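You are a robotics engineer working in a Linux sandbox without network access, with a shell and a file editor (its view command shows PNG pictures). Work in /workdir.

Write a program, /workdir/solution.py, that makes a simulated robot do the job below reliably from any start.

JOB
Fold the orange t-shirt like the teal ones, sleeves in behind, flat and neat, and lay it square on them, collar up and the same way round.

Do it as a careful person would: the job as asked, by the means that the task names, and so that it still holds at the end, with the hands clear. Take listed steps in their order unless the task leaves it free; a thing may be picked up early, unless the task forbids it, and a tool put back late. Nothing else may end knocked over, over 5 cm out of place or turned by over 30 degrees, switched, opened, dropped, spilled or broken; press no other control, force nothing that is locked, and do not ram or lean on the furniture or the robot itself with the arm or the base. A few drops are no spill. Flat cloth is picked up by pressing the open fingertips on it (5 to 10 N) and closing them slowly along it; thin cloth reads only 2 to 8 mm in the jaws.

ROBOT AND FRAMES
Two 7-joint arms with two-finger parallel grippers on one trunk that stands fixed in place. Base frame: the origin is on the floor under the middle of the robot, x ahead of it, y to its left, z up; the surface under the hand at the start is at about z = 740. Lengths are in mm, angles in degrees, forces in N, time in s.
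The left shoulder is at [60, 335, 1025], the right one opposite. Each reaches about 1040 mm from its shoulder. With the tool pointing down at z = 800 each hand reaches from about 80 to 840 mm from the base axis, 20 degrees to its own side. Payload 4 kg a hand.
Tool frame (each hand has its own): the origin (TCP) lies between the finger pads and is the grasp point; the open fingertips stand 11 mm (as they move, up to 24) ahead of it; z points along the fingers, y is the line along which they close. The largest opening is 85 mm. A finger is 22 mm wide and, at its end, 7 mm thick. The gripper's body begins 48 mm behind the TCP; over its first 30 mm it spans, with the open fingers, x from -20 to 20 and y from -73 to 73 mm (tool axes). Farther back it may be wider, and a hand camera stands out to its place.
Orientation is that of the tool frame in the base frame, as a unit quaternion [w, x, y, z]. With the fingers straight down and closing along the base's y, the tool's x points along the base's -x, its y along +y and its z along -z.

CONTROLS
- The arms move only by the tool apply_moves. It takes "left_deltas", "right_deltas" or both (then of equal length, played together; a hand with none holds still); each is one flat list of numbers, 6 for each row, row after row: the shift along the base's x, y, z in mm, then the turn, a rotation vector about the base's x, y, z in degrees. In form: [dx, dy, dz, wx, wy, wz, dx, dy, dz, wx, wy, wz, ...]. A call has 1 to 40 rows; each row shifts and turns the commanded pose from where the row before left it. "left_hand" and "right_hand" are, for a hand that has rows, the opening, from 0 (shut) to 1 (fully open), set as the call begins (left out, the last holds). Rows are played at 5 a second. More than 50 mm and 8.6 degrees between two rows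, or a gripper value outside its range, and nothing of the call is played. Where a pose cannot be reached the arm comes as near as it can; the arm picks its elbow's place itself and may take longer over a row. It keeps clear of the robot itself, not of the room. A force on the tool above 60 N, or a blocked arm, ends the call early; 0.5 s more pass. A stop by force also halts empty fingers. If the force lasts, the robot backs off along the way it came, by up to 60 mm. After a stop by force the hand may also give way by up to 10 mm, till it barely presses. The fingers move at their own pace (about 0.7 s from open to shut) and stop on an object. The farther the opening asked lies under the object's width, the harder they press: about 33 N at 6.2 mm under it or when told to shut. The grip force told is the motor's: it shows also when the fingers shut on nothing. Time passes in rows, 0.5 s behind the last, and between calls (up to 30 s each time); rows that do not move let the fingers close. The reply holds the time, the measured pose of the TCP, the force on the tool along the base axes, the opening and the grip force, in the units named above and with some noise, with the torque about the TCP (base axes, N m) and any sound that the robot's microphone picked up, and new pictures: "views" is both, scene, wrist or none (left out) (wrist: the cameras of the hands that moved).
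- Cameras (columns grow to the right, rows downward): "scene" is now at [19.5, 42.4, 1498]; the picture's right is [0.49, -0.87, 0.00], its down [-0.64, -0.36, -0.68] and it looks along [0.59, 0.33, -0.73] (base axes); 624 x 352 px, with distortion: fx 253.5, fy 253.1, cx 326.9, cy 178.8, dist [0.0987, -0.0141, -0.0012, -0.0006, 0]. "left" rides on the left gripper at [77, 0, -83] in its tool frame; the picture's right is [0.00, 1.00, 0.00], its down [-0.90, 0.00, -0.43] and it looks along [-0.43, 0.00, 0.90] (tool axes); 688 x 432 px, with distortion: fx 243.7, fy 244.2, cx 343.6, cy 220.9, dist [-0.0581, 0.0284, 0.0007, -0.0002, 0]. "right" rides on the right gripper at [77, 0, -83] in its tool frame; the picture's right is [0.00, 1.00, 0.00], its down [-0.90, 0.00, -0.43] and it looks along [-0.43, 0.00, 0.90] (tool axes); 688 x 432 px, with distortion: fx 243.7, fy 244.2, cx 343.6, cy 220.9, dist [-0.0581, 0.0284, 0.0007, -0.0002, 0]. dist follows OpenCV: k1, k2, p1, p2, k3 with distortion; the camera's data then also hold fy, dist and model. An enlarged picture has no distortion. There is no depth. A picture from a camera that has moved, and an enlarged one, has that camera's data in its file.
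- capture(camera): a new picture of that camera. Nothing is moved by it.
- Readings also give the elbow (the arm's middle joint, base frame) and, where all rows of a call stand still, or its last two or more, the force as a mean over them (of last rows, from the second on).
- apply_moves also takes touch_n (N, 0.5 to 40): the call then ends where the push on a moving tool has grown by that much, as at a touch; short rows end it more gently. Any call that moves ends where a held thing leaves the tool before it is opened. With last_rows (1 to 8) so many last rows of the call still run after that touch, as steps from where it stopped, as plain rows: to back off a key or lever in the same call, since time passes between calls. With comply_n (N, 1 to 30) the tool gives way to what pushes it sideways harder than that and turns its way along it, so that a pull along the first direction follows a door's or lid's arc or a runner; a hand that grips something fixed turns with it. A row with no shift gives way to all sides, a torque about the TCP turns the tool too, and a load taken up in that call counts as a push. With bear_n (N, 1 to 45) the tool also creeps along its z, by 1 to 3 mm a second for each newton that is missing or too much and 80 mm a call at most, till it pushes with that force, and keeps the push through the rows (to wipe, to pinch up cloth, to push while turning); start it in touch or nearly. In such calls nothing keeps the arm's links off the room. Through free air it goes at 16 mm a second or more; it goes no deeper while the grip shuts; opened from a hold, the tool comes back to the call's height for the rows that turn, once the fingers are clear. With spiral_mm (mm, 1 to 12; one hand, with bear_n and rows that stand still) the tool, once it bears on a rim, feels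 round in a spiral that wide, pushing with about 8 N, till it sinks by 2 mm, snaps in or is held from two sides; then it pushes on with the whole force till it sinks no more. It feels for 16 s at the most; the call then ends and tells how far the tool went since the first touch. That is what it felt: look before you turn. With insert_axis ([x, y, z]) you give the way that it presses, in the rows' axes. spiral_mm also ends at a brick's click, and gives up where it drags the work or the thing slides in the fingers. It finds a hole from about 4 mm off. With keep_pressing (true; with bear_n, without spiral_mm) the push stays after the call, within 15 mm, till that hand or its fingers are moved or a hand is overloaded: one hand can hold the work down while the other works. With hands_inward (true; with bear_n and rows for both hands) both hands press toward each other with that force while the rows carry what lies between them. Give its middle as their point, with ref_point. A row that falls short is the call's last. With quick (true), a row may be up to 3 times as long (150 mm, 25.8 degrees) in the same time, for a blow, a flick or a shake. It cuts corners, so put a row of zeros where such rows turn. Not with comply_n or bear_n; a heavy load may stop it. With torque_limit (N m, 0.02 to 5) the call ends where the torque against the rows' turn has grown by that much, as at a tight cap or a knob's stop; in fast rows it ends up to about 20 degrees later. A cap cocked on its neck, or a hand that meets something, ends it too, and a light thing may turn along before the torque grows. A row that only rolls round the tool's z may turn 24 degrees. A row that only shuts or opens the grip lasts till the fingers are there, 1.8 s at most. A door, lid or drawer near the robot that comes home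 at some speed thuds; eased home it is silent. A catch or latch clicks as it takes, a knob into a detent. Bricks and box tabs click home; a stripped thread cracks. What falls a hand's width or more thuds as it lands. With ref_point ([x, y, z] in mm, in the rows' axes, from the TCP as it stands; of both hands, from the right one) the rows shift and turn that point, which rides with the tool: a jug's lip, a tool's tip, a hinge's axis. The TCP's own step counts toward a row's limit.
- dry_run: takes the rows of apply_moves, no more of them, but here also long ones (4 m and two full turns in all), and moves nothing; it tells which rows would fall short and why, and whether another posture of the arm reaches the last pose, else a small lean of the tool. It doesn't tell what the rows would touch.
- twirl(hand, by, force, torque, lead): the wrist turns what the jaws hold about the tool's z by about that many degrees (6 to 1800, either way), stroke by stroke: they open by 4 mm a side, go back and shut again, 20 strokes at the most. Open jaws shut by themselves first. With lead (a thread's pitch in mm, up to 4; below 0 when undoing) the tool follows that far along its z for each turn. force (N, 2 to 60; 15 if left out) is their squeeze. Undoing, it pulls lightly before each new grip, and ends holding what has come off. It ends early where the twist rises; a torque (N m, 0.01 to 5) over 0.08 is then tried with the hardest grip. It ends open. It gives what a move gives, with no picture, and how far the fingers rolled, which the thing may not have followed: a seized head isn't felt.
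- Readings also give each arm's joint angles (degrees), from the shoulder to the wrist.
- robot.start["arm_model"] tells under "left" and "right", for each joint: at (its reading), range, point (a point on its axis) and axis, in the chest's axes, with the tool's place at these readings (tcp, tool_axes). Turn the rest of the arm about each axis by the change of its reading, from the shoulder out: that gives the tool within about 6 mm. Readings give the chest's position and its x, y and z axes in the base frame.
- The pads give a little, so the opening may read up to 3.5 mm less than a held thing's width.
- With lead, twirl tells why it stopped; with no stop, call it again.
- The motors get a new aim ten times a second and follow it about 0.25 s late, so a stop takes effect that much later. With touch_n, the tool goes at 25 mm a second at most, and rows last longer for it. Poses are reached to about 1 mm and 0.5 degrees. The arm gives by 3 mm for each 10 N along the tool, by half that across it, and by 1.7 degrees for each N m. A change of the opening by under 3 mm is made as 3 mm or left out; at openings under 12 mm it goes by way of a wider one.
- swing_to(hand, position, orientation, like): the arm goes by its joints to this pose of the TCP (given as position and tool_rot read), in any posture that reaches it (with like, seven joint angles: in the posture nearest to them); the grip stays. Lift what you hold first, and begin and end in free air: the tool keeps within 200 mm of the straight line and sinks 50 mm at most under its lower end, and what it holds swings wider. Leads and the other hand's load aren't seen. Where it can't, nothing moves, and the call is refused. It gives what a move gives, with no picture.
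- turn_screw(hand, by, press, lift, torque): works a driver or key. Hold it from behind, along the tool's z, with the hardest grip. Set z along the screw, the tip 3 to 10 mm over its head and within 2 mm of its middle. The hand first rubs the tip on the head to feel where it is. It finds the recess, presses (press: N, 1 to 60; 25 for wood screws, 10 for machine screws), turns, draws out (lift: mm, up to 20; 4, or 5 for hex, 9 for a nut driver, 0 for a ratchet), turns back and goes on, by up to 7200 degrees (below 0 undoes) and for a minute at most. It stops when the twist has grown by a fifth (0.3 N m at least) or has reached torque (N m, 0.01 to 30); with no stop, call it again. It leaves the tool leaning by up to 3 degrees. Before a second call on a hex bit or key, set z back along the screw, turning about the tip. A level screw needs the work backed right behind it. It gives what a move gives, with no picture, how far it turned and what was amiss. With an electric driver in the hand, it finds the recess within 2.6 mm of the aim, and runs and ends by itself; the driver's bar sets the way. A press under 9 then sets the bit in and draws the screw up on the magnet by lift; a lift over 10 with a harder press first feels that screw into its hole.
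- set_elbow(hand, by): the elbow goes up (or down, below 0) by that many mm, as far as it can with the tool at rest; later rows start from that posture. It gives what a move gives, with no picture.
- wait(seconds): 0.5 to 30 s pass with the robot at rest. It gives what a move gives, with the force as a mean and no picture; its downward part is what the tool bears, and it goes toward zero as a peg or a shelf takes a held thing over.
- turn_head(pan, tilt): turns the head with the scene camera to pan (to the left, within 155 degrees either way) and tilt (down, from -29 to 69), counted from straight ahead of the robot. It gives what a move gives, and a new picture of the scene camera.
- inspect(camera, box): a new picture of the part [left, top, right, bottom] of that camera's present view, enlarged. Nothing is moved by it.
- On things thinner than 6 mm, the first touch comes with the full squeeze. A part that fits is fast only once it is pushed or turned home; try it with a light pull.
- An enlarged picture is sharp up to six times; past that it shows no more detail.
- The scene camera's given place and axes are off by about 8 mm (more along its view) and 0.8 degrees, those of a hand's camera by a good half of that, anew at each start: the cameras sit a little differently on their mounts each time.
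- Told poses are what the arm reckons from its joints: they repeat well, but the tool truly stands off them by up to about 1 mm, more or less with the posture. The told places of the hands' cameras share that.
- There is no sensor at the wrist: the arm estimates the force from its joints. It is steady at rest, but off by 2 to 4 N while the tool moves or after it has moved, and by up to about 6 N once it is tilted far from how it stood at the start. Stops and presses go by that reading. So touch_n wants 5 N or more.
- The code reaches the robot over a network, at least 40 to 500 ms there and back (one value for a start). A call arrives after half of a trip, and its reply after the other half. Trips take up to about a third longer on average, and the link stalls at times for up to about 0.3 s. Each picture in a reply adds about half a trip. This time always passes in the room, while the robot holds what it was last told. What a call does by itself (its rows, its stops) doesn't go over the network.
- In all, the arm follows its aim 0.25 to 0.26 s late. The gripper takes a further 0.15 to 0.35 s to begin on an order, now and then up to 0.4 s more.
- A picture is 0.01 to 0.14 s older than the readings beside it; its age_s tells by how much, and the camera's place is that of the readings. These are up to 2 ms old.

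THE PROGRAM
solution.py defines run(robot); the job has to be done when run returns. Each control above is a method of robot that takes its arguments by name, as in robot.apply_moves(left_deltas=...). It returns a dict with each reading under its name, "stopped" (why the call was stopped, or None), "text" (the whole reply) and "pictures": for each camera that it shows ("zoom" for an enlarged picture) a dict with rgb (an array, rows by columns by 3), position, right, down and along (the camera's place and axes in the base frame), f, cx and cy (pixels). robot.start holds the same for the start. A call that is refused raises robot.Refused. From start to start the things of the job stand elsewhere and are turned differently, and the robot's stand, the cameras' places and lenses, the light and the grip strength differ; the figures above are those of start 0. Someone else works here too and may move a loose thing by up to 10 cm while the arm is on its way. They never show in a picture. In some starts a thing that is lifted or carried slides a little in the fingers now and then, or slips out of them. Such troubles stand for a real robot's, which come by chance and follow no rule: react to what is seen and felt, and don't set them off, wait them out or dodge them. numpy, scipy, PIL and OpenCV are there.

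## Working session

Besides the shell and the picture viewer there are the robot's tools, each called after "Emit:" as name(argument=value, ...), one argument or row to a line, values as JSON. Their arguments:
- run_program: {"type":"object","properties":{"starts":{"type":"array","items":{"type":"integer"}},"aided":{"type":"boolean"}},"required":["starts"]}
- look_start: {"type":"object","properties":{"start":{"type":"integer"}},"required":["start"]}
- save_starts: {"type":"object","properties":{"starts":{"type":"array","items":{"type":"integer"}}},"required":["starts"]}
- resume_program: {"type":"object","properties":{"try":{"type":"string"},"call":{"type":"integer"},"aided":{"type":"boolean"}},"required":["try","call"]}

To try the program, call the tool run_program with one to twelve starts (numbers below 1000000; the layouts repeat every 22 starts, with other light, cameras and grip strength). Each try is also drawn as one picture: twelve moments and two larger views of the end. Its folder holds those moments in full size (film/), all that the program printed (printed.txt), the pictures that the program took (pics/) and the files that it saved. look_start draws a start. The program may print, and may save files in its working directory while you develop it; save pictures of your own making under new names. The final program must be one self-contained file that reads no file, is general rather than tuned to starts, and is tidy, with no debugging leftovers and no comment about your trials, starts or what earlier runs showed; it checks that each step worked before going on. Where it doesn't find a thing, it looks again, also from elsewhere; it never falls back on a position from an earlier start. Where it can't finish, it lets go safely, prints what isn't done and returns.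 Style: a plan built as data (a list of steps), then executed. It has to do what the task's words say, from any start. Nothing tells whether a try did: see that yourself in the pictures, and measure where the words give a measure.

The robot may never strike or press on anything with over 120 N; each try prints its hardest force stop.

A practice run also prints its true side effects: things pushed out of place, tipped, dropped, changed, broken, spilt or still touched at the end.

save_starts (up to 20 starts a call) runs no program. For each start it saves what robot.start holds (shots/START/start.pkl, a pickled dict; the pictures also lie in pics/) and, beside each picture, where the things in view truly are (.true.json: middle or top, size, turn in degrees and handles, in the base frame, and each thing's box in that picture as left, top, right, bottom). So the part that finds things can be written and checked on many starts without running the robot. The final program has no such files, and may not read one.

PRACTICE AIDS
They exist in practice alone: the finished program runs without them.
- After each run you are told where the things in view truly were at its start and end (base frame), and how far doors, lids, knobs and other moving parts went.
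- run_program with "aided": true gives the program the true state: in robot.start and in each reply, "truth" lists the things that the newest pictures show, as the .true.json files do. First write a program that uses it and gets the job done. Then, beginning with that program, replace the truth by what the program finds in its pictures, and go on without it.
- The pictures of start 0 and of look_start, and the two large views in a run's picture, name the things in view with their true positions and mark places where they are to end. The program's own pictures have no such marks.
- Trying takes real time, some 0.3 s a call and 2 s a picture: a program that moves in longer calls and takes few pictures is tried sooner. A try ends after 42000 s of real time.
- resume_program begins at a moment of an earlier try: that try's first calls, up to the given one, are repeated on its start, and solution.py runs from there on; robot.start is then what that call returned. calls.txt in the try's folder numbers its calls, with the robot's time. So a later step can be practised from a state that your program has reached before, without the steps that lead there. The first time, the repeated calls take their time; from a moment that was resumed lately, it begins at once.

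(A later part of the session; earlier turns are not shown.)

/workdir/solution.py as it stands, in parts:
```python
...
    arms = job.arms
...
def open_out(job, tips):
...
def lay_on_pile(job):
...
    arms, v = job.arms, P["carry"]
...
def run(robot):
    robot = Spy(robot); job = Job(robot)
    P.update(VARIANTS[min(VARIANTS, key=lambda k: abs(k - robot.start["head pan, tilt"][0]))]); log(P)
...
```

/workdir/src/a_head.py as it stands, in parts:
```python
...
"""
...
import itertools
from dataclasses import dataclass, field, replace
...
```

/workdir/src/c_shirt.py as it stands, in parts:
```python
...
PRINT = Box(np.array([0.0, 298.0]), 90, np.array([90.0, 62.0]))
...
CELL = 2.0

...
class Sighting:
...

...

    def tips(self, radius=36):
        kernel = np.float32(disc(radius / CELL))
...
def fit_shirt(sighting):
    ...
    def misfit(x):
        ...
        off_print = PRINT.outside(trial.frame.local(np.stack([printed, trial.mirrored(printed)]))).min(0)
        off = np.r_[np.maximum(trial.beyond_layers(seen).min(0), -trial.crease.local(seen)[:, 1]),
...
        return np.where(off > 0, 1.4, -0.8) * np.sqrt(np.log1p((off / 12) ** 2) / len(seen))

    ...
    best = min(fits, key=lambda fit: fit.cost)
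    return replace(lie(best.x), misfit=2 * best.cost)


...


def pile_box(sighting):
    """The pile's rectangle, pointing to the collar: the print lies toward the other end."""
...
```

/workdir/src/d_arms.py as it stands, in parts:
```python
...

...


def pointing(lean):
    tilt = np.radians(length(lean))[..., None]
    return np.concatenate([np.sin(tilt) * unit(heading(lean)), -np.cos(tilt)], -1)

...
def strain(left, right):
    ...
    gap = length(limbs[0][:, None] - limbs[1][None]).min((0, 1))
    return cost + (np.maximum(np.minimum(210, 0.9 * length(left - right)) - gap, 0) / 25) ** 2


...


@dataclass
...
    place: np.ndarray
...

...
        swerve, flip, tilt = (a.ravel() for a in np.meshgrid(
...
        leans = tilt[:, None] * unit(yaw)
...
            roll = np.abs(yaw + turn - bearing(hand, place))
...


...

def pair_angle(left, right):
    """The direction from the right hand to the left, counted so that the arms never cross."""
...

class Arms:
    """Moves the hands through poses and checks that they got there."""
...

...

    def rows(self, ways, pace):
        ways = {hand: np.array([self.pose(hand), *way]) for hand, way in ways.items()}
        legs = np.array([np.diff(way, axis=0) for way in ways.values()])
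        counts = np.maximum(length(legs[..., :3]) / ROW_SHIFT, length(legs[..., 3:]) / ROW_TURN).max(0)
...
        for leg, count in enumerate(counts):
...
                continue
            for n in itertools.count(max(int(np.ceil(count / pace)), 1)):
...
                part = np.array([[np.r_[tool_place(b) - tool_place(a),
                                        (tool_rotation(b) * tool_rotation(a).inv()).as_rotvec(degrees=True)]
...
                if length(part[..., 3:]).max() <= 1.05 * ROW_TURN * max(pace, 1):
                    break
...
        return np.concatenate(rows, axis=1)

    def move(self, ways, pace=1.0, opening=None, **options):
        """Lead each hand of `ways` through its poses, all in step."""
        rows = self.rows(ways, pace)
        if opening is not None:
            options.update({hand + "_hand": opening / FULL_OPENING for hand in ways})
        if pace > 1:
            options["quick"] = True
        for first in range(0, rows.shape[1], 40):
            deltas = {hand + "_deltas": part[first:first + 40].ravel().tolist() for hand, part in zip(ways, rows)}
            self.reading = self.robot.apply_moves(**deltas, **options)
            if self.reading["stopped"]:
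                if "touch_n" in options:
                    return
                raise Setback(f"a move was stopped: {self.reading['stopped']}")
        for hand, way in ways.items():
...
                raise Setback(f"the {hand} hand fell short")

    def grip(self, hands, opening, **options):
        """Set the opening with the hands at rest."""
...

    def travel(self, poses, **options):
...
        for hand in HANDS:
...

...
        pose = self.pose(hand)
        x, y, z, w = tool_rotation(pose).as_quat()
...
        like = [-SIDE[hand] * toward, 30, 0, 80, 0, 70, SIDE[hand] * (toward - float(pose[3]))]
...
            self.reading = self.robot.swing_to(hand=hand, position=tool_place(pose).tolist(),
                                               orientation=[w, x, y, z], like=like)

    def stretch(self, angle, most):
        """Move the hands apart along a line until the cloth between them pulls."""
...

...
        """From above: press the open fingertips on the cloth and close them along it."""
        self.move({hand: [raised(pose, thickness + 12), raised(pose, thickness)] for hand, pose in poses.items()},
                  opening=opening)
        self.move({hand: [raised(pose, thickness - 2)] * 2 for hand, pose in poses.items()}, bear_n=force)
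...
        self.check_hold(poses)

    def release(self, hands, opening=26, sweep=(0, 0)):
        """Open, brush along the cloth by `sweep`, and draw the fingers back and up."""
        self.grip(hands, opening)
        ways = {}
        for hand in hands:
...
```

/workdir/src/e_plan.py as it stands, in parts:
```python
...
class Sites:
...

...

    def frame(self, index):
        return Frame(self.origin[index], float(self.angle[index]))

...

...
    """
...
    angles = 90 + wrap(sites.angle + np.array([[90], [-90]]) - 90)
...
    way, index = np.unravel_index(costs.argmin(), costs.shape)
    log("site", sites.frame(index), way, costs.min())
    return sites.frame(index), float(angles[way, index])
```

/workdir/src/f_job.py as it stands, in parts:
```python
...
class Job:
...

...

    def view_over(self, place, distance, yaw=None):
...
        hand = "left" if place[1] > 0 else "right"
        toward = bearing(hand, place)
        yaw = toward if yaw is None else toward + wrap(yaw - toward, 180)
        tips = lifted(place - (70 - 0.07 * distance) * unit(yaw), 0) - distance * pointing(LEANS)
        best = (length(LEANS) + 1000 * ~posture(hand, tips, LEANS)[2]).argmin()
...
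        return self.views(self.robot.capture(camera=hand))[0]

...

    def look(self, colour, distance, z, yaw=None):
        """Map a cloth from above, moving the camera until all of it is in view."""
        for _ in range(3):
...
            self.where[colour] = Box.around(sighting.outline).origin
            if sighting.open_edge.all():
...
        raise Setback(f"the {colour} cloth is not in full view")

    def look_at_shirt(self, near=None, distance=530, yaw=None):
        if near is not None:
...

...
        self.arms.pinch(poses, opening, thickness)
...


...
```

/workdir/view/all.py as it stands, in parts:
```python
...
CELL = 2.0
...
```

View /workdir/view/a.png

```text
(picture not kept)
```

```bash
cd /workdir && python3 - <<'EOF'
p='src/c_shirt.py'; s=open(p).read()
s=s.replace("""LONGEST, TRAIL = 520, 560  # hanging from one hand: the height, and the way over which it is laid out
HANG, LAY = 450, 490       # the same from two hands
""","""LONGEST = 520  # the greatest distance between two points of the shirt
""")
s=s.replace("""        off = np.r_[np.maximum(trial.beyond_layers(seen).min(0), -trial.crease.local(seen)[:, 1]),
                    np.maximum(sighting.read(beyond_seen, trial.place(shirt)), 0), np.maximum(off_print, 0)]
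        return np.sign(off) * np.sqrt(""","""        off = np.r_[np.maximum(trial.beyond_layers(seen).min(0), -trial.crease.local(seen)[:, 1]),
                    -np.maximum(sighting.read(beyond_seen, trial.place(shirt)), 0), np.maximum(off_print, 0)]
        return np.where(off > 0, 1.4, -0.8) * np.sqrt(""")
s=s.replace('''def pile_box''','''def free_corners(sighting, lie):
    """The tips of the outline that are corners of the shirt with no other cloth on or under them."""
    found, tips = {}, sighting.tips()
    for name, corner in CORNERS.items():
        place = lie.place(corner)
        near = [tip for tip in tips if length(tip.place - place) < 40 and tip.cover < 0.385]
        doubled = lie.beyond_layers(place[None]).max() < 5 and lie.crease.local(place)[1] > 35
        if near and not doubled:
            found[name] = near[0]
    return found


def pile_box''')
open(p,'w').write(s)

p='src/d_arms.py'; s=open(p).read()
s=s.replace('''

def pointing(lean):''','''
# Balls that enclose a hand: place in the tool's axes from the fingertips, and radius.
HAND_BALLS = np.array([(0, 25, -15, 25), (0, -25, -15, 25), (0, 42, -78, 32), (0, -42, -78, 32), (0, 0, -135, 48),
                       *((75, y, -120, 27) for y in (-68, -23, 23, 68)), (55, 0, -195, 42),
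                       *((0, 0, z, 50) for z in (-200, -270, -334))], float)


def pointing(lean):''',1)
i=s.index('def pinch_pose'); j=s.index('class Arms')
s=s[:i]+'''def clearance(lefts, rights):
    """The gap between the hands, for each of some left poses with each of some right ones."""
    a, b = (np.array([pose[:3] + tool_rotation(pose).apply(HAND_BALLS[:, :3]) for pose in poses], np.float32)
            for poses in (lefts, rights))
    gaps = length(a[:, None, :, None] - b[None, :, None]) - HAND_BALLS[:, 3:] - HAND_BALLS[:, 3]
    return gaps.min((2, 3))


@dataclass
class Pinch:
    """Where to pinch and along which line; `later` lists (place, turn) pairs to be reached with that grip."""
    place: np.ndarray
    closing: float
    slack: float = 15
    later: list = field(default_factory=list)
    camera_side: float = None

    def options(self, hand, most=100):
        """The easiest poses with both fingertips on the table, and their costs."""
        swerve, flip, tilt = (a.ravel() for a in np.meshgrid(
            np.arange(-4, 5) * self.slack / 1.5, np.arange(-3, 4, 2) * 90, np.arange(-56, 57, 4)))
        yaw = wrap(self.closing) + flip + swerve
        leans = tilt[:, None] * unit(yaw)
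        tips = np.c_[np.tile(self.place, (len(yaw), 1)), TABLE_Z + 11 * np.sin(np.radians(np.abs(tilt)))]
        easy = posture(hand, tips, leans)[2] & (tilt > -40)
        cost = (swerve / self.slack) ** 2 + (tilt / 22) ** 2 + 1000 * ~easy
        for place, turn in [(self.place, 0), *self.later]:
            roll = np.abs(yaw + turn - bearing(hand, place))
            cost += (roll / 200) ** 2 + (np.maximum(roll - 125, 0) / 12) ** 2
        if self.camera_side is not None:
            cost += 1 - np.cos(np.radians(yaw - self.camera_side))
        best = np.argsort(cost)[:most]
        return np.c_[tips, yaw, leans][best], cost[best]


def pinch_poses(pinches):
    """The easiest poses for one pinch or for two at once, and their cost."""
    if len(pinches) == 1:
        (hand, pinch), = pinches.items()
        poses, costs = pinch.options(hand)
        return {hand: poses[0]}, costs[0]
    (lefts, left_costs), (rights, right_costs) = (pinches[hand].options(hand) for hand in HANDS)
    gap = clearance(lefts, rights)
    cost = left_costs[:, None] + right_costs + (np.maximum(35 - gap, 0) / 15) ** 2 + 1000 * (gap < 12)
    left, right = np.unravel_index(cost.argmin(), cost.shape)
    return {"left": lefts[left], "right": rights[right]}, cost.min()


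def raised(pose, by):
    return pose + [0, 0, by, 0, 0, 0]


def shifted(hand, pose, by=(0, 0), up=0):
    return pose_at(hand, pose[:2] + by, pose[2] - TABLE_Z + up, pose[3], pose[4:])


def pair_angle(left, right):
    """The direction from the right hand to the left, counted so that the arms never cross."""
    return 90 + wrap(heading(left - right) - 90)


def parted(poses, apart=290):
    """The two poses, moved so far from each other that either hand can roll freely."""
    line = poses["left"][:2] - poses["right"][:2]
    step = max(apart - length(line), 0) / 2 * unit(heading(line))
    return {hand: shifted(hand, pose, SIDE[hand] * step) for hand, pose in poses.items()}


def in_step(*stations):
    return {hand: [station[hand] for station in stations] for hand in stations[0]}


'''+s[j:]
i=s.index('    def rows(self'); j=s.index('    def grip(self')
s=s[:i]+'''    def poses(self):
        return {hand: self.pose(hand) for hand in HANDS}

    def rows(self, ways, pace):
        ways = {hand: np.array([self.pose(hand), *way]) for hand, way in ways.items()}
        legs = np.array([np.diff(way, axis=0) for way in ways.values()])
        counts = np.maximum(length(legs[..., :3]) / ROW_SHIFT, length(legs[..., 3:]) / ROW_TURN).max(0)
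        rows, gaps = [], []
        for leg, count in enumerate(counts):
            if count < 0.03 and leg + 1 < len(counts):
                continue
            for n in itertools.count(max(int(np.ceil(count / pace)), 1)):
                chains = {hand: np.linspace(way[leg], way[leg + 1], n + 1) for hand, way in ways.items()}
                part = np.array([[np.r_[tool_place(b) - tool_place(a),
                                        (tool_rotation(b) * tool_rotation(a).inv()).as_rotvec(degrees=True)]
                                  for a, b in zip(chain, chain[1:])] for chain in chains.values()])
                if length(part[..., 3:]).max() <= 1.05 * ROW_TURN * max(pace, 1):
                    break
            rows.append(part.round(4))
            gaps.extend(clearance(*(chains.get(hand, [self.pose(hand)] * (n + 1)) for hand in HANDS)).diagonal())
        if min(gaps) < min(gaps[0], 0) - 3:
            raise Setback("the hands would meet")
        return np.concatenate(rows, axis=1)

    def move(self, ways, pace=1.0, opening=None, **options):
        """Lead each hand of `ways` through its poses, all in step."""
        rows = self.rows(ways, pace)
        if opening is not None:
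            options.update({hand + "_hand": opening / FULL_OPENING for hand in ways})
        if pace > 1:
            options["quick"] = True
        for first in range(0, rows.shape[1], 40):
            deltas = {hand + "_deltas": part[first:first + 40].ravel().tolist() for hand, part in zip(ways, rows)}
            self.reading = self.robot.apply_moves(**deltas, **options)
            if self.reading["stopped"]:
                if "touch_n" in options:
                    return
                raise Setback(f"a move was stopped: {self.reading['stopped']}")
        for hand, way in ways.items():
            if "bear_n" not in options and length(self.pose(hand)[:3] - way[-1][:3]) > 35:
                raise Setback(f"the {hand} hand fell short")

'''+s[j:]
i=s.index('    def travel(self'); j=s.index('    def stretch(self')
s=s[:i]+'''    def travel(self, poses, **options):
        """Bring the open, empty hands to these poses, well apart on the way."""
        first, last = parted(self.poses()), parted(poses)
        rolled = {hand: np.r_[pose[:3], last[hand][3] - bearing(hand, last[hand]) + bearing(hand, pose), pose[4:]]
                  for hand, pose in first.items()}
        midway = parted({hand: (rolled[hand] + last[hand]) / 2 + [0, 10 * SIDE[hand], 0, 0, 0, 0] for hand in HANDS})
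        self.move(in_step(first, rolled, midway, last, poses, poses), pace=2.5, opening=FULL_OPENING, **options)
        for hand in HANDS:
            if abs(self.reading[hand + "_joint angles"][2]) > 55:
                self.square_up(hand)

    def square_up(self, hand):
        """Bring an arm that has wound itself up back to its plain posture."""
        pose = self.pose(hand)
        x, y, z, w = tool_rotation(pose).as_quat()
        toward = float(bearing(hand, posture(hand, pose[:3], pose[4:])[1]))
        like = [-SIDE[hand] * toward, 30, 0, 80, 0, 70, SIDE[hand] * (toward - float(pose[3]))]
        with contextlib.suppress(self.robot.Refused):
            self.reading = self.robot.swing_to(hand=hand, position=tool_place(pose).tolist(),
                                               orientation=[w, x, y, z], like=like)

'''+s[j:]
i=s.index('    def pinch(self')
s=s[:i]+'''    def pinch(self, poses, opening, thickness, force=7):
        """From above: press the open fingertips on the cloth and close them along it."""
        self.move({hand: [raised(pose, thickness + 12), raised(pose, thickness)] for hand, pose in poses.items()},
                  opening=opening)
        self.move({hand: [raised(pose, thickness - 2)] * 2 for hand, pose in poses.items()}, bear_n=force)
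        self.grip(poses, 0, bear_n=force, views="wrist")
        self.check_hold(poses)

    def release(self, hands, opening=26, sweep=(0, 0)):
        """Open, brush along the cloth by `sweep`, and draw the fingers back and up."""
        self.grip(hands, opening)
        ways = {}
        for hand in hands:
            pose = shifted(hand, self.pose(hand), sweep)
            back = -30 * pointing(pose[4:])
            ways[hand] = [pose, *(shifted(hand, pose, back[:2], back[2] + up) for up in (5, 48))]
        self.move(ways, views="wrist")


'''
open(p,'w').write(s)
p='src/a_head.py'; s=open(p).read(); s=s.replace("import itertools","import contextlib\nimport itertools"); open(p,'w').write(s)

p='src/e_plan.py'; s=open(p).read()
i=s.index('def pair_angle')
s=s[:i]+'''def laying_site(sites, ends, drop, later, way=None):
    """Where to lay out cloth held at `ends` on a site's first axis, and the line of the hands there.

    With `way` 0 the left hand has the end on the site's left, with 1 the other. `later` is a cost for each site.
    """
    run = drop + 50
    ways = [sites.world([(x, run), (x, run / 2), (x, 0)]) for x in ends]
    angles = 90 + wrap(sites.angle + np.array([[90], [-90]]) - 90)
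    costs = share_out(*ways, [drop, drop / 2, 0]) + (np.maximum(np.abs(angles - 90) - 70, 0) / 12) ** 2
    costs += sites.cost + sites.tightness([(-80, run), (0, run), (80, run)], 20) + later
    if way is not None:
        costs[1 - way] = np.inf
    way, index = np.unravel_index(costs.argmin(), costs.shape)
    log("site", sites.frame(index), way, costs.min())
    return sites.frame(index), float(angles[way, index])


'''
s=s.replace('''    def frame(self, index):''','''    def pinching(self, a, b):
        """The cost of following ways `a` and `b` on the table with the two hands."""
        return share_out(self.world(a), self.world(b)).min(0)

    def frame(self, index):''')
open(p,'w').write(s)

p='src/f_job.py'; s=open(p).read()
i=s.index('    def view_over'); j=s.index('    def look_at_shirt')
s=s[:i]+'''    def go(self, poses, also=(), **options):
        """Bring hands to poses; a hand with none waits aside, clear of these and of the places `also`."""
        poses = dict(poses)
        for hand in set(HANDS) - set(poses):
            out = max(SIDE[hand] * place[1] for place in (poses[OTHER[hand]], *also)) + 350
            end = (SIDE[hand] * self.table.corners()[:, 1]).max()
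            place = np.array([380, SIDE[hand] * max(350, min(out, end))])
            poses[hand] = pose_at(hand, place, 300, bearing(hand, place))
        self.arms.travel(poses, **options)

    def view_over(self, place, distance, yaw=None):
        """A picture from the nearer hand, held over a place."""
        hand = "left" if place[1] > 0 else "right"
        toward = bearing(hand, place)
        yaw = toward if yaw is None else toward + wrap(yaw - toward, 180)
        tips = lifted(place - (70 - 0.07 * distance) * unit(yaw), 0) - distance * pointing(LEANS)
        best = (length(LEANS) + 1000 * ~posture(hand, tips, LEANS)[2]).argmin()
        self.go({hand: np.r_[tips[best], yaw, LEANS[best]]})
        return self.views(self.robot.capture(camera=hand))[0]

    def enlarged(self, view, outline, z):
        pixels = view.project(outline, z)
        box = np.r_[np.maximum(pixels.min(0) - 14, 0), np.minimum(pixels.max(0) + 14, view.rgb.shape[1::-1])]
        reply = self.robot.inspect(camera=view.camera, box=box.astype(int).tolist())
        return View(view.camera, reply["pictures"]["zoom"], self.mounts[view.camera])

    def look(self, colour, distance, z, yaw=None):
        """Map a cloth from above, moving the camera until all of it is in view."""
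        for _ in range(3):
            view = self.view_over(self.where[colour], distance, yaw)
            sighting = Sighting(view, colour, self.where[colour], z)
            self.where[colour] = Box.around(sighting.outline).origin
            if sighting.open_edge.all():
                return Sighting(self.enlarged(view, sighting.outline, z), colour, self.where[colour], z)
            distance += 40
        raise Setback(f"the {colour} cloth is not in full view")

'''+s[j:]
s=s.replace("near=None, distance=500,","near=None, distance=530,")
i=s.index('    def take('); j=s.index('def survey')
s=s[:i]+'''    def take(self, pinches, opening, thickness=3, hover=70, also=()):
        """Pinch the shirt; gives the hands' poses."""
        poses, cost = pinch_poses(pinches)
        log("pinch cost", cost)
        if cost >= 1000:
            raise Setback("the cloth cannot be reached there")
        self.go({hand: shifted(hand, pose, up=hover) for hand, pose in poses.items()}, also, views="wrist")
        self.arms.pinch(poses, opening, thickness)
        return poses


'''+s[j:]
i=s.index('# ---------------------------------------------------------------- spreading')
s=s[:i]
s=s.replace('''        arms.move({hand: [pose_at(hand, [x, y * SIDE[hand]], height, share * arms.pose(hand)[3], [tilt, 0])] * 2
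                   for hand in HANDS}, pace=2.5, views=cameras)''','''        arms.move({hand: [pose_at(hand, [x, y * SIDE[hand]], height, part * arms.pose(hand)[3], [tilt, 0])
                          for part in (1, share, share)] for hand in HANDS}, pace=2.5, views=cameras)''')
open(p,'w').write(s)
EOF
cat > src/g_steps.py <<'EOF'
# ---------------------------------------------------------------- spreading

def held_pair(middle, angle, span, height, yaws, lean=(0, 0)):
    """Both hands holding a line of cloth; `yaws` are counted from that line."""
    return {hand: pose_at(hand, middle + SIDE[hand] * span / 2 * unit(angle), height, yaws[hand] + angle, lean)
            for hand in HANDS}


def lay_out(job, pinches, site, angle, drop, span=None, opening=34, hover=70, tilt=0, sweep=0):
    """Lift the shirt at two places, draw it taut unless the span is known, and lay it out toward the site's origin."""
    arms = job.arms
    left, right = (pinches[hand].place for hand in HANDS)
    middle, apart, first, run = (left + right) / 2, length(left - right), pair_angle(left, right), drop + 50
    for hand in HANDS:
        pinches[hand].later = [(site.world((0, y)) + SIDE[hand] * 160 * unit(angle), angle - first) for y in (0, run)]
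    poses = job.take(pinches, opening, hover=hover)
    yaws = {hand: poses[hand][3] - first for hand in HANDS}
    aloft, turned = (middle + site.world((0, run))) / 2, np.clip((first + angle) / 2, 50, 130)
    aloft[0] = min(aloft[0], 520)
    slack = span or np.clip(apart - 25, min(apart + 20, 230), 400)
    arms.move(in_step({hand: shifted(hand, poses[hand], -SIDE[hand] * unit(first), 80) for hand in HANDS},
                      held_pair(aloft, turned, slack, drop + 15, yaws)))
    arms.check_hold(HANDS)
    if span is None:
        arms.stretch(turned, LONGEST - slack)
        span = length(arms.pose("left")[:3] - arms.pose("right")[:3]) - 4
    arms.move(in_step(held_pair(aloft, turned, span, drop + 15, yaws),
                      held_pair(site.world((0, run)), angle, span, drop + 15, yaws)), views="scene")
    arms.check_hold(HANDS)
    arms.move(in_step(*(held_pair(site.world((0, y)), angle, span, height, yaws, lean * unit(site.angle))
                        for y, height, lean in ((run / 2 + 15, drop / 2, 0), (50, 30, tilt), (0, 7, tilt)))), views="both")
    arms.release(HANDS, sweep=-sweep * unit(site.angle))


def handed(pinches):
    return dict(zip(hands_for(*(pinch.place for pinch in pinches)), pinches))


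def keeping_face(job, pinches):
    """The way of laying out that leaves the same face up."""
    left, right = (pinches[hand].place for hand in HANDS)
    return int((job.shirt.centre - left) @ unit(heading(left - right) + 90) > 0)


def open_out(job, tips):
    """Lay the shirt out by two of its tips."""
    pinches = handed([Pinch(tip.place + 17 * unit(tip.inward), tip.inward + 90, 35,
                            camera_side=heading(tip.place - job.shirt.centre)) for tip in tips])
    sites = Sites(job.table, job.pile, [(-230, -20), (230, -20), (200, 350), (-200, 350)])
    later = sites.pinching([(-140, 310)], [(140, 310)]) + sites.pinching([(-220, 0)], [(220, 0)]) / 2
    site, angle = laying_site(sites, (-210, 210), 380, later)
    lay_out(job, pinches, site, angle, 380, opening=30, hover=140)
    job.look_at_shirt(site.world((0, 160)), yaw=site.angle)


def lay_by_hem(job, tips, flip):
    """Lay the shirt out by the two corners of its hem."""
    ends = np.array([tip.place for tip in tips])
    up = heading(ends[1] - ends[0]) + 90
    hem = Frame(ends.mean(0), up if (job.shirt.centre - ends[0]) @ unit(up) > 0 else up + 180)
    half = length(ends[1] - ends[0]) / 2 - P["hem"]["x"]
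    pinches = handed([Pinch(job.shirt.edge(hem.world((x, 40)), hem.angle + 180, P["hem"]["inset"]), hem.angle + 90)
                      for x in (-half, half)])
    sites = Sites(job.table, job.pile, SHIRT)
    later = np.minimum(*(sites.pinching([(x, 10)], [(x, 400)]) for x in (-97, 97)))
    site, angle = laying_site(sites, (-140, 140), 440, later, keeping_face(job, pinches) ^ flip)
    lay_out(job, pinches, site, angle, 440, opening=P["hem"]["opening"], tilt=40 * flip, sweep=20 * flip)
    job.look_at_shirt(site.world((0, 215)), yaw=site.angle)


# ---------------------------------------------------------------- folding

def fold_first_side(job):
    """Lift the shirt along one fold line, so that this side falls in behind, and lay it on its face."""
    frame, v, w = job.frame, P["first"], 97
    choices = [[job.shirt.edge(frame.world((w * side, 200)), frame.angle + turn, v["inset"]) for turn in (180, 0)]
               for side in (-1, 1)]
    pick = int(np.argmin([share_out(a[None], b[None]).min() for a, b in choices]))
    side, (hem, shoulder) = 2 * pick - 1, choices[pick]
    pinches = handed([Pinch(place, frame.angle + 90 * (not v["along"])) for place in (hem, shoulder)])
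    half = length(shoulder - hem) / 2

    def on_site(points):
        points = np.asarray(points, float)
        return np.c_[-side * (points[:, 1] - v["inset"] - half), points[:, 0] + w]

    sites = Sites(job.table, job.pile, on_site(np.maximum(SHIRT, [-w, 0])))
    later = sites.pinching(on_site([(150, 15), (40, 15)]), on_site([(230, 330), (-40, 330)]))
    later += sites.pinching(on_site([(-75, 420), (-75, 0)]), on_site([(75, 420), (75, 0)]))
    site, angle = laying_site(sites, (-half, half), 340, later, 1 - keeping_face(job, pinches))
    lay_out(job, pinches, site, angle, 340, 2 * half - 4, v["opening"], tilt=v["tilt"], sweep=v["sweep"])
    job.frame, job.open_side = Frame(site.world(on_site([(0, 0)])[0]), site.angle + 90 * side), side
    job.look_at_shirt(site.world((0, 160)), 430, site.angle)


def fold_over(job, line, pinches, opening, thickness, tilt, sweep, short):
    """Pinch places beyond a line and carry them over it; the line's frame points to where they go."""
    arms = job.arms
    starts = line.local([pinch.place for pinch in pinches])
    ends = starts * [1, -1] - [0, short]
    hands = hands_for(*(line.world([start, end]) for start, end in zip(starts, ends)))
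    for pinch, end in zip(pinches, ends):
        pinch.later = [(line.world(end), 0)]
    poses = job.take(dict(zip(hands, pinches)), opening, thickness)
    ways = {}
    for hand, start, end in zip(hands, starts, ends):
        ways[hand] = []
        for turn in np.radians([25, 60, 90, 120, 155, 180]):
            share = (1 - np.cos(turn)) / 2
            height = 0.72 * end[1] * np.sin(turn) + (2 * thickness + 2) * share + 3
            lean = poses[hand][4:] - share * tilt * unit(line.angle)
            ways[hand].append(pose_at(hand, line.world(start + share * (end - start)), height, poses[hand][3], lean))
    arms.move({hand: way[:3] for hand, way in ways.items()}, pace=0.9, views="both")
    arms.move({hand: way[3:] for hand, way in ways.items()}, pace=0.9, views="both")
    arms.check_hold(hands)
    arms.release(hands, sweep=sweep * unit(line.angle))


def straight_edge(job, side, low=40, high=360):
    """A frame on one long edge of the shirt, level with the hem and pointing to the collar."""
    frame = job.frame
    points = frame.local([job.shirt.edge(frame.world((0, y)), frame.angle - 90 * side) for y in range(low, high, 20)])
    slope, offset = np.polyfit(points[:, 1], points[:, 0], 1)
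    return Frame(frame.world((offset, 0)), frame.angle - np.degrees(np.arctan(slope)))


def fold_second_side(job):
    """Fold the other side with its sleeve in over the back."""
    side, v = job.open_side, P["second"]
    edge = straight_edge(job, -side)
    frame = job.frame = Frame(edge.world((95 * side, 0)), edge.angle)
    line = Frame(frame.world((95 * side, 0)), frame.angle + 90 * side)
    hem = job.shirt.edge(frame.world((120 * side, 60)), frame.angle + 180, v["up"])
    outline = job.shirt.outline
    cuff = outline[line.local(outline)[:, 1].argmin()]
    inward = heading(outline[length(outline - cuff) < 30].mean(0) - cuff)
    places = job.shirt.edge(hem, line.angle + 180, v["inset"]), cuff + v["cuff"] * unit(inward)
    fold_over(job, line, [Pinch(place, line.angle + 90 * v["along"]) for place in places], v["opening"], 3,
              v["tilt"], v["sweep"], v["short"])
    job.look_at_shirt(frame.world((0, 215)), 330, frame.angle + 90)


def fold_in_half(job):
    """Fold the strip so that hem and collar meet."""
    edges, v = [straight_edge(job, side) for side in (-1, 1)], P["half"]
    frame = Frame((edges[0].origin + edges[1].origin) / 2, (edges[0].angle + edges[1].angle) / 2)
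    middle = frame.local(job.shirt.outline)[:, 1].max() - 229
    line = Frame(frame.world((0, middle)), frame.angle + 180 * (v["way"] == "collar"))
    pinches = [Pinch(job.shirt.edge(line.world((x, 0)), line.angle + 180, v["inset"]), line.angle) for x in (-v["x"], v["x"])]
    fold_over(job, line, pinches, v["opening"], 6, v["tilt"], v["sweep"], v["short"])
    job.frame = line
    job.look_at_shirt(line.world((0, 110)), 300)


def lay_on_pile(job):
    """Lift the folded shirt and drape it on the pile."""
    arms, v = job.arms, P["carry"]
    box, flip = Box.around(job.shirt.outline, job.frame.angle), P["half"]["way"] == "hem"
    pile, top = job.pile, job.pile_top - TABLE_Z
    out = box.angle - 90 + heading(v["at"] * box.size)
    place = job.shirt.edge(box.origin, out, v["inset"])
    target = pile.world(box.local(place) * [-1 if flip else 1, 1])
    goal = Frame(target, heading(pile.origin - target))
    hand = "right" if target[1] < 0 else "left"
    turn = wrap(goal.angle + 180 - out + 180 * flip)
    pinch = Pinch(place, out + 90 * v["along"], 10, later=[(target, turn), (pile.origin, turn)])
    pose = job.take({hand: pinch}, v["opening"], 12)[hand]
    yaw, drop = pose[3] + turn, 2 * length(place - box.origin) + v["inset"]
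    high = v["hang"] * drop
    arms.move({hand: [pose_at(hand, place + v["hang"] * (box.origin - place) / 2, high / 2, pose[3]),
                      pose_at(hand, place + v["hang"] * (box.origin - place), top + high + 20, pose[3])]}, pace=0.8, views="both")
    arms.check_hold([hand])
    arms.move({hand: [pose_at(hand, goal.world((0, drop + 25)), top + high + 15, yaw)] * 2}, pace=0.9, views="both")
    way = [pose_at(hand, goal.world((0, y * drop)), top + 14 + z * high, yaw, lean * v["tilt"] * unit(goal.angle))
           for y, z, lean in ((0.9, 0.88, 0), (0.5, 0.6, 0.3), (0.2, 0.27, 0.7), (0.07, 0.07, 1), (0, 0, 1))]
    arms.move({hand: way}, pace=0.7, views="both")
    arms.release([hand], 45, -v["sweep"] * unit(goal.angle))
    job.look_at_shirt(pile.origin, 300)


EOF
python3 - <<'EOF'
p='/workdir/src/c_shirt.py'; s=open(p).read()
s=s.replace('''    def tips(self''','''    def edge(self, start, direction, inset=0):
        """The place on a ray that lies `inset` short of where the ray leaves the cloth."""
        steps = np.arange(-40, 480.0)
        within = np.flatnonzero(self.read(self.mask, start + steps[:, None] * unit(direction)) > 0.5)
        if not len(within):
            raise Setback("the cloth's edge is not where it should be")
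        return start + (steps[within[-1]] - inset) * unit(direction)

    def tips(self''')
open(p,'w').write(s)
p='/workdir/src/x_dev.py'; s=open(p).read()
i=s.index('    if ZOOM:'); j=s.index('    rec = dict')
s=s[:i]+'    z = s.view.picture\n'+s[j:]
s=s.replace("pic=dict(s.view.picture), zoom=z and dict(z)","zoom=dict(z), pose=self.arms.pose(s.view.camera)")
open(p,'w').write(s)
p='/workdir/tools/looks.py'; s=open(p).read()
s=s.replace("    r['view']=View(r['cam'],r['pic'],r['mounts'][r['cam']])\n","")
open(p,'w').write(s)
p='/workdir/tools/mock.py'; s=open(p).read()
s=s.replace("distance=500","distance=530").replace("'open':S.SHIRT-[0,200],'hem':S.SHIRT-[0,200],","'open':np.minimum(S.SHIRT,[999,335])*[1,-1]+[0,175],'hem':S.SHIRT-[0,215],'first':(np.maximum(S.SHIRT,[-97,0])-[63,210])*[side,1],'second':np.clip(S.SHIRT,[-97,0],[97,999])-[0,215],")
s=s.replace("def set(s,step,F):","def set(s,step,F,side=1):").replace("SITE[0]))\n","SITE[0]),getattr(job,'open_side',1))\n").replace("best_site","laying_site")
s=s.replace("    def set_elbow","    def swing_to(s,**k): return s.reply([])\n    def set_elbow")
s=s.replace("if not easy or abs(j7)>170","if S.length(wr-S.SHOULDER[h])>725 or abs(j7)>165")
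open(p,'w').write(s)
EOF
cat > src/y_exp.py <<'EOF'
def E(inset=4, x=17, opening=32): return dict(locals())
def F(along=False, inset=12, opening=30, tilt=40, sweep=25): return dict(locals())
def S(along=False, inset=5, cuff=13, up=14, opening=30, tilt=40, sweep=25, short=6): return dict(locals())
def H(way, x=72, inset=8, opening=34, tilt=30, sweep=20, short=8): return dict(locals())
def C(at, hang=1.0, inset=10, opening=50, along=False, tilt=30, sweep=15): return dict(locals())
VARIANTS = {
    -4.9: dict(hem=E(), first=F(), second=S(), half=H("collar"), carry=C((0, -1))),                                                     # 2
    10.5: dict(hem=E(inset=7), first=F(along=True, inset=17), second=S(along=True, inset=3, up=17, short=0), half=H("collar", inset=14), carry=C((1, 0), hang=0.4)),   # 4
    0.4: dict(hem=E(inset=2), first=F(opening=22), second=S(inset=8, opening=24), half=H("collar", inset=4), carry=C((1, -1), inset=22, along=True, opening=44)),  # 5
    -20.5: dict(hem=E(x=10), first=F(along=True, inset=10), second=S(along=True, inset=6, up=12, short=0), half=H("collar", tilt=0), carry=C((1, 0))),  # 6
    14.7: dict(hem=E(x=12, opening=24), first=F(tilt=0), second=S(inset=2, opening=34), half=H("hem"), carry=C((0, -1), along=True, inset=8, opening=40)),  # 13
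    -27.5: dict(hem=E(x=24), first=F(along=True, inset=17, tilt=0), second=S(tilt=0), half=H("collar", inset=10), carry=C((0, -1), along=True, inset=12, opening=40, tilt=0, sweep=0)),  # 1
}
P = {}
def run(robot):
    robot = Spy(robot); job = Job(robot)
    P.update(VARIANTS[min(VARIANTS, key=lambda k: abs(k - robot.start["head pan, tilt"][0]))]); log(P)
    def tries(name, f, *a):
        for k in range(2):
            try: return step(name, f, *a)
            except Setback as e:
                log("SETBACK", e)
                if max(p[2] for p in job.arms.poses().values() if job.arms.width("left") + job.arms.width("right") < 999) > 800 and name != "carry" or k: raise
                job.arms.release(HANDS); job.look_at_shirt(); P[name]["inset"] += 5
    try:
        step("survey", survey, job); log(job.table, job.pile)
        for k in range(5):
            lie = fit_shirt(job.shirt) if k else None
            free = free_corners(job.shirt, lie) if k and lie.misfit < 1.2 else {}
            log("FIT", lie, list(free))
            pairs = [(("hem", -1), ("hem", 1)), (("cuff", -1), ("cuff", 1)), (("cuff", -1), ("hem", -1)), (("cuff", 1), ("hem", 1))]
            pair = next((p for p in pairs if p[0] in free and p[1] in free), None)
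            if pair == pairs[0]:
                up = len(job.shirt.print) > 300 and lie.crease.local(lie.frame.world(PRINT.origin))[1] * lie.crease.local(lie.frame.origin)[1] > 0
                tries("hem", lay_by_hem, job, [free[n] for n in pair], not up); break
            tips = [free[n] for n in pair] if pair else max(itertools.combinations(job.shirt.tips(), 2), key=lambda p: length(p[0].place - p[1].place))
            step("open", open_out, job, tips)
        job.frame = fit_shirt(job.shirt).frame
        tries("first", fold_first_side, job)
        tries("second", fold_second_side, job)
        tries("half", fold_in_half, job)
        tries("carry", lay_on_pile, job)
    except Exception as e:
        log(traceback.format_exc()); print(repr(e)[:150])
    print("t", robot.last["t"], "real", int(time.time() - T0), STEP)
EOF
tools/build.sh && for k in 2 1 6 13 0 3 11 20; do python3 tools/mock.py $k; grep -E "^site|^pinch|SETB" /tmp/mock/log.txt | sed 's/Frame(origin=array//; s/pinch cost/p/' | cut -c1-48 | sed -E 's/(\.[0-9])[0-9]+/\1/g' | tr '\n' ' '; echo; done
```

```text
1127 solution.py
start 2
Setback('the hands would meet')
t 97.0 real 7 ['half']
site ([670.,   0.]), angle=-180.0) 1 0.0 p 3.2 site ([721.7,  71.8]), angle=165.0) 1 0.0 p 0.2 site ([610.6, 102.4]), angle=-150.0) 1 0.3 p 0.4 p 0.3 p 0.4 SETBACK the hands would meet 
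start 1
Setback('the hands would meet')
t 97.0 real 7 ['half']
site ([670.,   0.]), angle=-180.0) 1 0.0 p 3.1 site ([721.7, -48.2]), angle=165.0) 1 0.0 p 0.2 site ([610.8, 102. ]), angle=-150.0) 1 0.3 p 1.0 p 0.3 p 0.4 SETBACK the hands would meet 
start 6
Setback("the cloth's edge is not where it should be")
t 52.6 real 5 ['first']
site ([720.,   0.]), angle=-180.0) 1 0.0 p 2.9 site ([741.5,  29. ]), angle=150.0) 1 0.3 p 0.4 SETBACK the cloth's edge is not where it should  
start 13
Setback('the hands would meet')
t 30.4 real 4 ['hem']
site ([664.4,  77.3]), angle=165.0) 1 0.0 p 4.8 site ([379. , 351.5]), angle=-60.0) 0 0.7 p 27.6 SETBACK the hands would meet 
start 0
t 137.0 real 8 ['carry']
site ([747.9, 307.5]), angle=150.0) 1 1.7 p 8.7 site ([791.5, 239. ]), angle=150.0) 1 3.5 p 4.0 site ([620.8, 123.8]), angle=105.0) 1 23.9 p 10.9 p 0.1 p 1.3 p 3.7 
start 3
Setback('the hands would meet')
t 99.0 real 7 ['half']
site ([745., -60.]), angle=-180.0) 1 0.0 p 3.0 site ([743.5, -26.5]), angle=-135.0) 1 1.0 p 0.6 site ([705.9, -86.5]), angle=-180.0) 1 2.0 p 0.1 p 0.4 p 1.3 SETBACK the hands would meet 
start 11
   uneasy ['first'] left [ 848.8 -514.2 1103.2] [ 47.6 -51.3] 57.88732456747253
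Setback('the cloth cannot be reached there')
t 78.6 real 7 ['second']
site ([ 664.4, -407.3]), angle=-165.0) 1 0.7 p 3.3 site ([ 721.7, -311.8]), angle=-165.0) 1 1.1 p 2.7 site ([ 581.1, -202.8]), angle=-75.0) 0 45.7 p 7.6 p 1000.4 SETBACK the cloth cannot be reached there 
start 20
t 132.0 real 5 ['carry']
site ([ 664.4, -317.3]), angle=-165.0) 1 0.0 p 3.3 site ([ 707., -240.]), angle=-180.0) 1 0.7 p 0.3 site ([ 605.9, -303. ]), angle=-180.0) 1 4.5 p 1.4 p 0.1 p 0.4 p 5.9 
```

```bash
cd /workdir && python3 - <<'EOF'
p='src/d_arms.py'; s=open(p).read()
s=s.replace('''def in_step(*stations):
    return {hand: [station[hand] for station in stations] for hand in stations[0]}
''','''def leaned_apart(poses):
    """The poses, with the wrists leaning away from each other if the hands would be too close."""
    for _ in range(8):
        if len(poses) < 2 or clearance([poses["left"]], [poses["right"]]).min() > 10:
            break
        away = 5 * unit(heading(poses["left"] - poses["right"]))
        poses = {hand: shifted(hand, pose - np.r_[0, 0, 0, 0, SIDE[hand] * away]) for hand, pose in poses.items()}
    return poses


def in_step(*stations):
    """Ways for the hands from stations, each of which gives a pose for every hand."""
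    stations = [leaned_apart(station) for station in stations]
    return {hand: [station[hand] for station in stations] for hand in stations[0]}


def stations_of(ways):
    return [dict(zip(ways, poses)) for poses in zip(*ways.values())]
''')
s=s.replace('''        self.move(ways, views="wrist")''','''        self.move(in_step(*stations_of(ways)), views="wrist")''')
open(p,'w').write(s)
p='src/g_steps.py'; s=open(p).read()
s=s.replace("{hand: way[:3] for hand, way in ways.items()}","in_step(*stations_of(ways)[:3])").replace("{hand: way[3:] for hand, way in ways.items()}","in_step(*stations_of(ways)[3:])")
open(p,'w').write(s)
p='src/c_shirt.py'; s=open(p).read()
s=s.replace('''    return replace(lie(best.x), misfit=2 * best.cost)
''','''    found = replace(lie(best.x), misfit=2 * best.cost)
    if found.crease.local(best.x[:2])[1] < 0:
        hem, centre = found.mirrored(found.frame.world([(0, 0), middle]))
        found.frame = Frame(hem, float(heading(centre - hem)))
    return found
''')
open(p,'w').write(s)
EOF
tools/build.sh && for k in 2 1 6 13 3; do python3 tools/mock.py $k; grep -E "^site|^pinch|SETB" /tmp/mock/log.txt | sed 's/Frame(origin=array//; s/pinch cost/p/' | cut -c1-48 | sed -E 's/(\.[0-9])[0-9]+/\1/g' | tr '\n' ' '; echo; done
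```

```text
1147 solution.py
start 2
   uneasy ['carry'] right [ 290.7 -444.4  816.5] [20. 24.] 166.54144761321646
   uneasy ['carry'] right [ 290.7 -444.4  816.5] [20. 24.] 166.54144761321646
   uneasy ['carry'] right [ 268.3 -462.1  890.7] [16. 24.] 168.78238683445886
t 125.2 real 8 ['carry']
site ([670.,   0.]), angle=-180.0) 1 0.0 p 3.2 site ([721.7,  71.8]), angle=165.0) 1 0.0 p 0.2 site ([610.6, 102.4]), angle=-150.0) 1 0.3 p 0.4 p 0.3 p 0.4 p 1.2 
start 1
t 125.0 real 9 ['carry']
site ([670.,   0.]), angle=-180.0) 1 0.0 p 3.1 site ([721.7, -48.2]), angle=165.0) 1 0.0 p 0.2 site ([610.8, 102. ]), angle=-150.0) 1 0.3 p 1.0 p 0.3 p 0.4 p 0.3 
start 6
t 124.8 real 8 ['carry']
site ([720.,   0.]), angle=-180.0) 1 0.0 p 2.9 site ([741.5,  29. ]), angle=150.0) 1 0.3 p 0.4 site ([575.2, 121.6]), angle=-120.0) 1 0.7 p 0.6 p 0.3 p 0.6 p 0.0 
start 13
Setback('the hands would meet')
t 30.4 real 4 ['hem']
site ([664.4,  77.3]), angle=165.0) 1 0.0 p 4.8 site ([379. , 351.5]), angle=-60.0) 0 0.7 p 27.6 SETBACK the hands would meet 
start 3
Setback('the hands would meet')
t 99.0 real 8 ['half']
site ([745., -60.]), angle=-180.0) 1 0.0 p 3.0 site ([743.5, -26.5]), angle=-135.0) 1 1.0 p 0.6 site ([705.9, -86.5]), angle=-180.0) 1 2.0 p 0.1 p 0.4 p 1.3 SETBACK the hands would meet 
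```

```bash
cd /workdir && sed -i 's/            raise Setback("the hands would meet")/            log("MEET", np.array(gaps), ways)\n            raise Setback("the hands would meet")/' src/d_arms.py && tools/build.sh && for k in 13 3; do python3 tools/mock.py $k; grep -A16 MEET /tmp/mock/log.txt | cut -c1-260 | grep -v -E "File|Trace"; done
```

```text
1148 solution.py
start 13
Setback('the hands would meet')
t 30.4 real 4 ['hem']
MEET [361.4 380.7 367.8 362.5 365.1 375.  382.3 386.3 377.1 369.3 369.3 281.2 199.1 126.3 126.3  14.6 -65.1 -12.9  70.9  70.9  66.9  66.9  66.9] {'left': array([[ 367.9,  163.9, 1257.1,  -15. ,   12. ,   -4. ],
       [ 367.9,  163.9, 1257.1,  -15. ,   12. ,   -4. ],
       [ 367.9,  163.9, 1257.1,  147.1,   12. ,   -4. ],
       [ 317. ,  174.7, 1033.6,  136.1,    6. ,   -2. ],
       [ 309.7,   25.2,  810. ,  125. ,   -0. ,    0. ],
       [ 310.3,   27.5,  810. ,  125. ,   -0. ,    0. ],
       [ 310.3,   27.5,  810. ,  125. ,   -0. ,    0. ]]), 'right': array([[ 380. , -350. , 1040. ,   -2.7,    0. ,   -0. ],
       [ 380. , -350. , 1040. ,   -2.7,    0. ,   -0. ],
       [ 380. , -350. , 1040. ,  109.1,    0. ,   -0. ],
       [ 403.2, -102.2,  925.4,  142. ,    4. ,   -0. ],
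       [ 382.7,  305.8,  810.8,  175. ,    8. ,    0. ],
       [ 382.1,  303.5,  810.8,  175. ,    8. ,    0. ],
       [ 382.1,  303.5,  810.8,  175. ,    8. ,    0. ]])}
SETBACK the hands would meet
    tries("hem", lay_by_hem, job, [free[n] for n in pair], not up); break
start 3
Setback('the hands would meet')
t 99.0 real 8 ['half']
MEET [ 41.6  31.6  21.8   9.1   9.1   8.1  -0.3  -3.8  -3.8 -14.1 -24.2] {'left': array([[540.9, -89.8, 889. ,   0. ,  24. , -15. ],
       [540.8,   8.7, 873.8,   0. ,  24. , -12. ],
       [540.8,  88.8, 815.1,   0. ,  12. , -20. ],
       [540.8, 107.2, 757. ,   0. ,   8. , -20. ]]), 'right': array([[684.9, -89.7, 889. ,   0. ,   4. , -12. ],
       [684.8,   8.8, 873.8,   0. ,  16. , -16. ],
       [684.8,  88.9, 815.1,   0. ,  12. ,   0. ],
       [684.8, 107.3, 757. ,   0. ,  16. ,  -4. ]])}
SETBACK the hands would meet
    tries("half", fold_in_half, job)
    ~~~~~^^^^^^^^^^^^^^^^^^^^^^^^^^^
    try: return step(name, f, *a)
                ~~~~^^^^^^^^^^^^^
    STEP[0] = name; log("==", name); return f(*a)
```

```bash
cd /workdir && python3 - <<'EOF'
p='src/d_arms.py'; s=open(p).read()
i=s.index('    for _ in range(8):\n        if len(poses) < 2'); j=s.index('def in_step')
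s=s[:i]+'''    if len(poses) < 2 or clearance([poses["left"]], [poses["right"]]).min() > 15:
        return poses
    away = unit(heading(poses["left"] - poses["right"]))
    lefts, rights = (np.array([shifted(hand, np.r_[poses[hand][:4], share * poses[hand][4:] - SIDE[hand] * more * away])
                               for share in (1, 0.5, 0) for more in range(0, 37, 6)]) for hand in HANDS)
    cost = length(lefts - poses["left"])[:, None] ** 2 + length(rights - poses["right"]) ** 2
    left, right = np.unravel_index((cost + 100 * np.maximum(20 - clearance(lefts, rights), 0)).argmin(), cost.shape)
    return {"left": lefts[left], "right": rights[right]}


'''+s[j:]
s=s.replace('''    return cost + (np.maximum(np.minimum(210, 0.9 * length(left - right)) - gap, 0) / 25) ** 2
''','''    cost = cost + (np.maximum(np.minimum(210, 0.9 * length(left - right)) - gap, 0) / 25) ** 2
    return cost + (np.maximum(90 - (left - right)[..., 1], 0) / 55) ** 2
''')
open(p,'w').write(s)
EOF
tools/build.sh && for k in 2 13 3; do python3 tools/mock.py $k; grep -E "^site|^pinch|SETB" /tmp/mock/log.txt | sed 's/Frame(origin=array//; s/pinch cost/p/' | cut -c1-48 | sed -E 's/(\.[0-9])[0-9]+/\1/g' | tr '\n' ' '; echo; done
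```

```text
1151 solution.py
start 2
   uneasy ['carry'] right [ 291.6 -444.1  816.5] [20. 24.] 166.32727505531847
   uneasy ['carry'] right [ 291.6 -444.1  816.5] [20. 24.] 166.32727505531847
   uneasy ['carry'] right [ 269.3 -461.7  890.7] [16. 24.] 168.5790872658637
t 125.2 real 7 ['carry']
site ([670.,   0.]), angle=-180.0) 1 0.0 p 3.2 site ([721.7,  71.8]), angle=165.0) 1 0.0 p 0.2 site ([610.6, 102.4]), angle=-150.0) 1 0.4 p 0.4 p 0.3 p 0.4 p 1.2 
start 13
t 125.2 real 6 ['carry']
site ([664.4,  77.3]), angle=165.0) 1 0.0 p 4.8 site ([721.7,  71.8]), angle=165.0) 1 0.0 p 0.3 site ([660.6, 162.4]), angle=-150.0) 1 0.8 p 0.5 p 0.4 p 7.0 p 0.2 
start 3
t 127.8 real 5 ['carry']
site ([745., -60.]), angle=-180.0) 1 0.0 p 3.0 site ([743.5, -26.5]), angle=-135.0) 1 1.0 p 0.6 site ([ 623.9, -182.3]), angle=120.0) 1 2.3 p 0.6 p 0.1 p 0.6 p 0.1 
```

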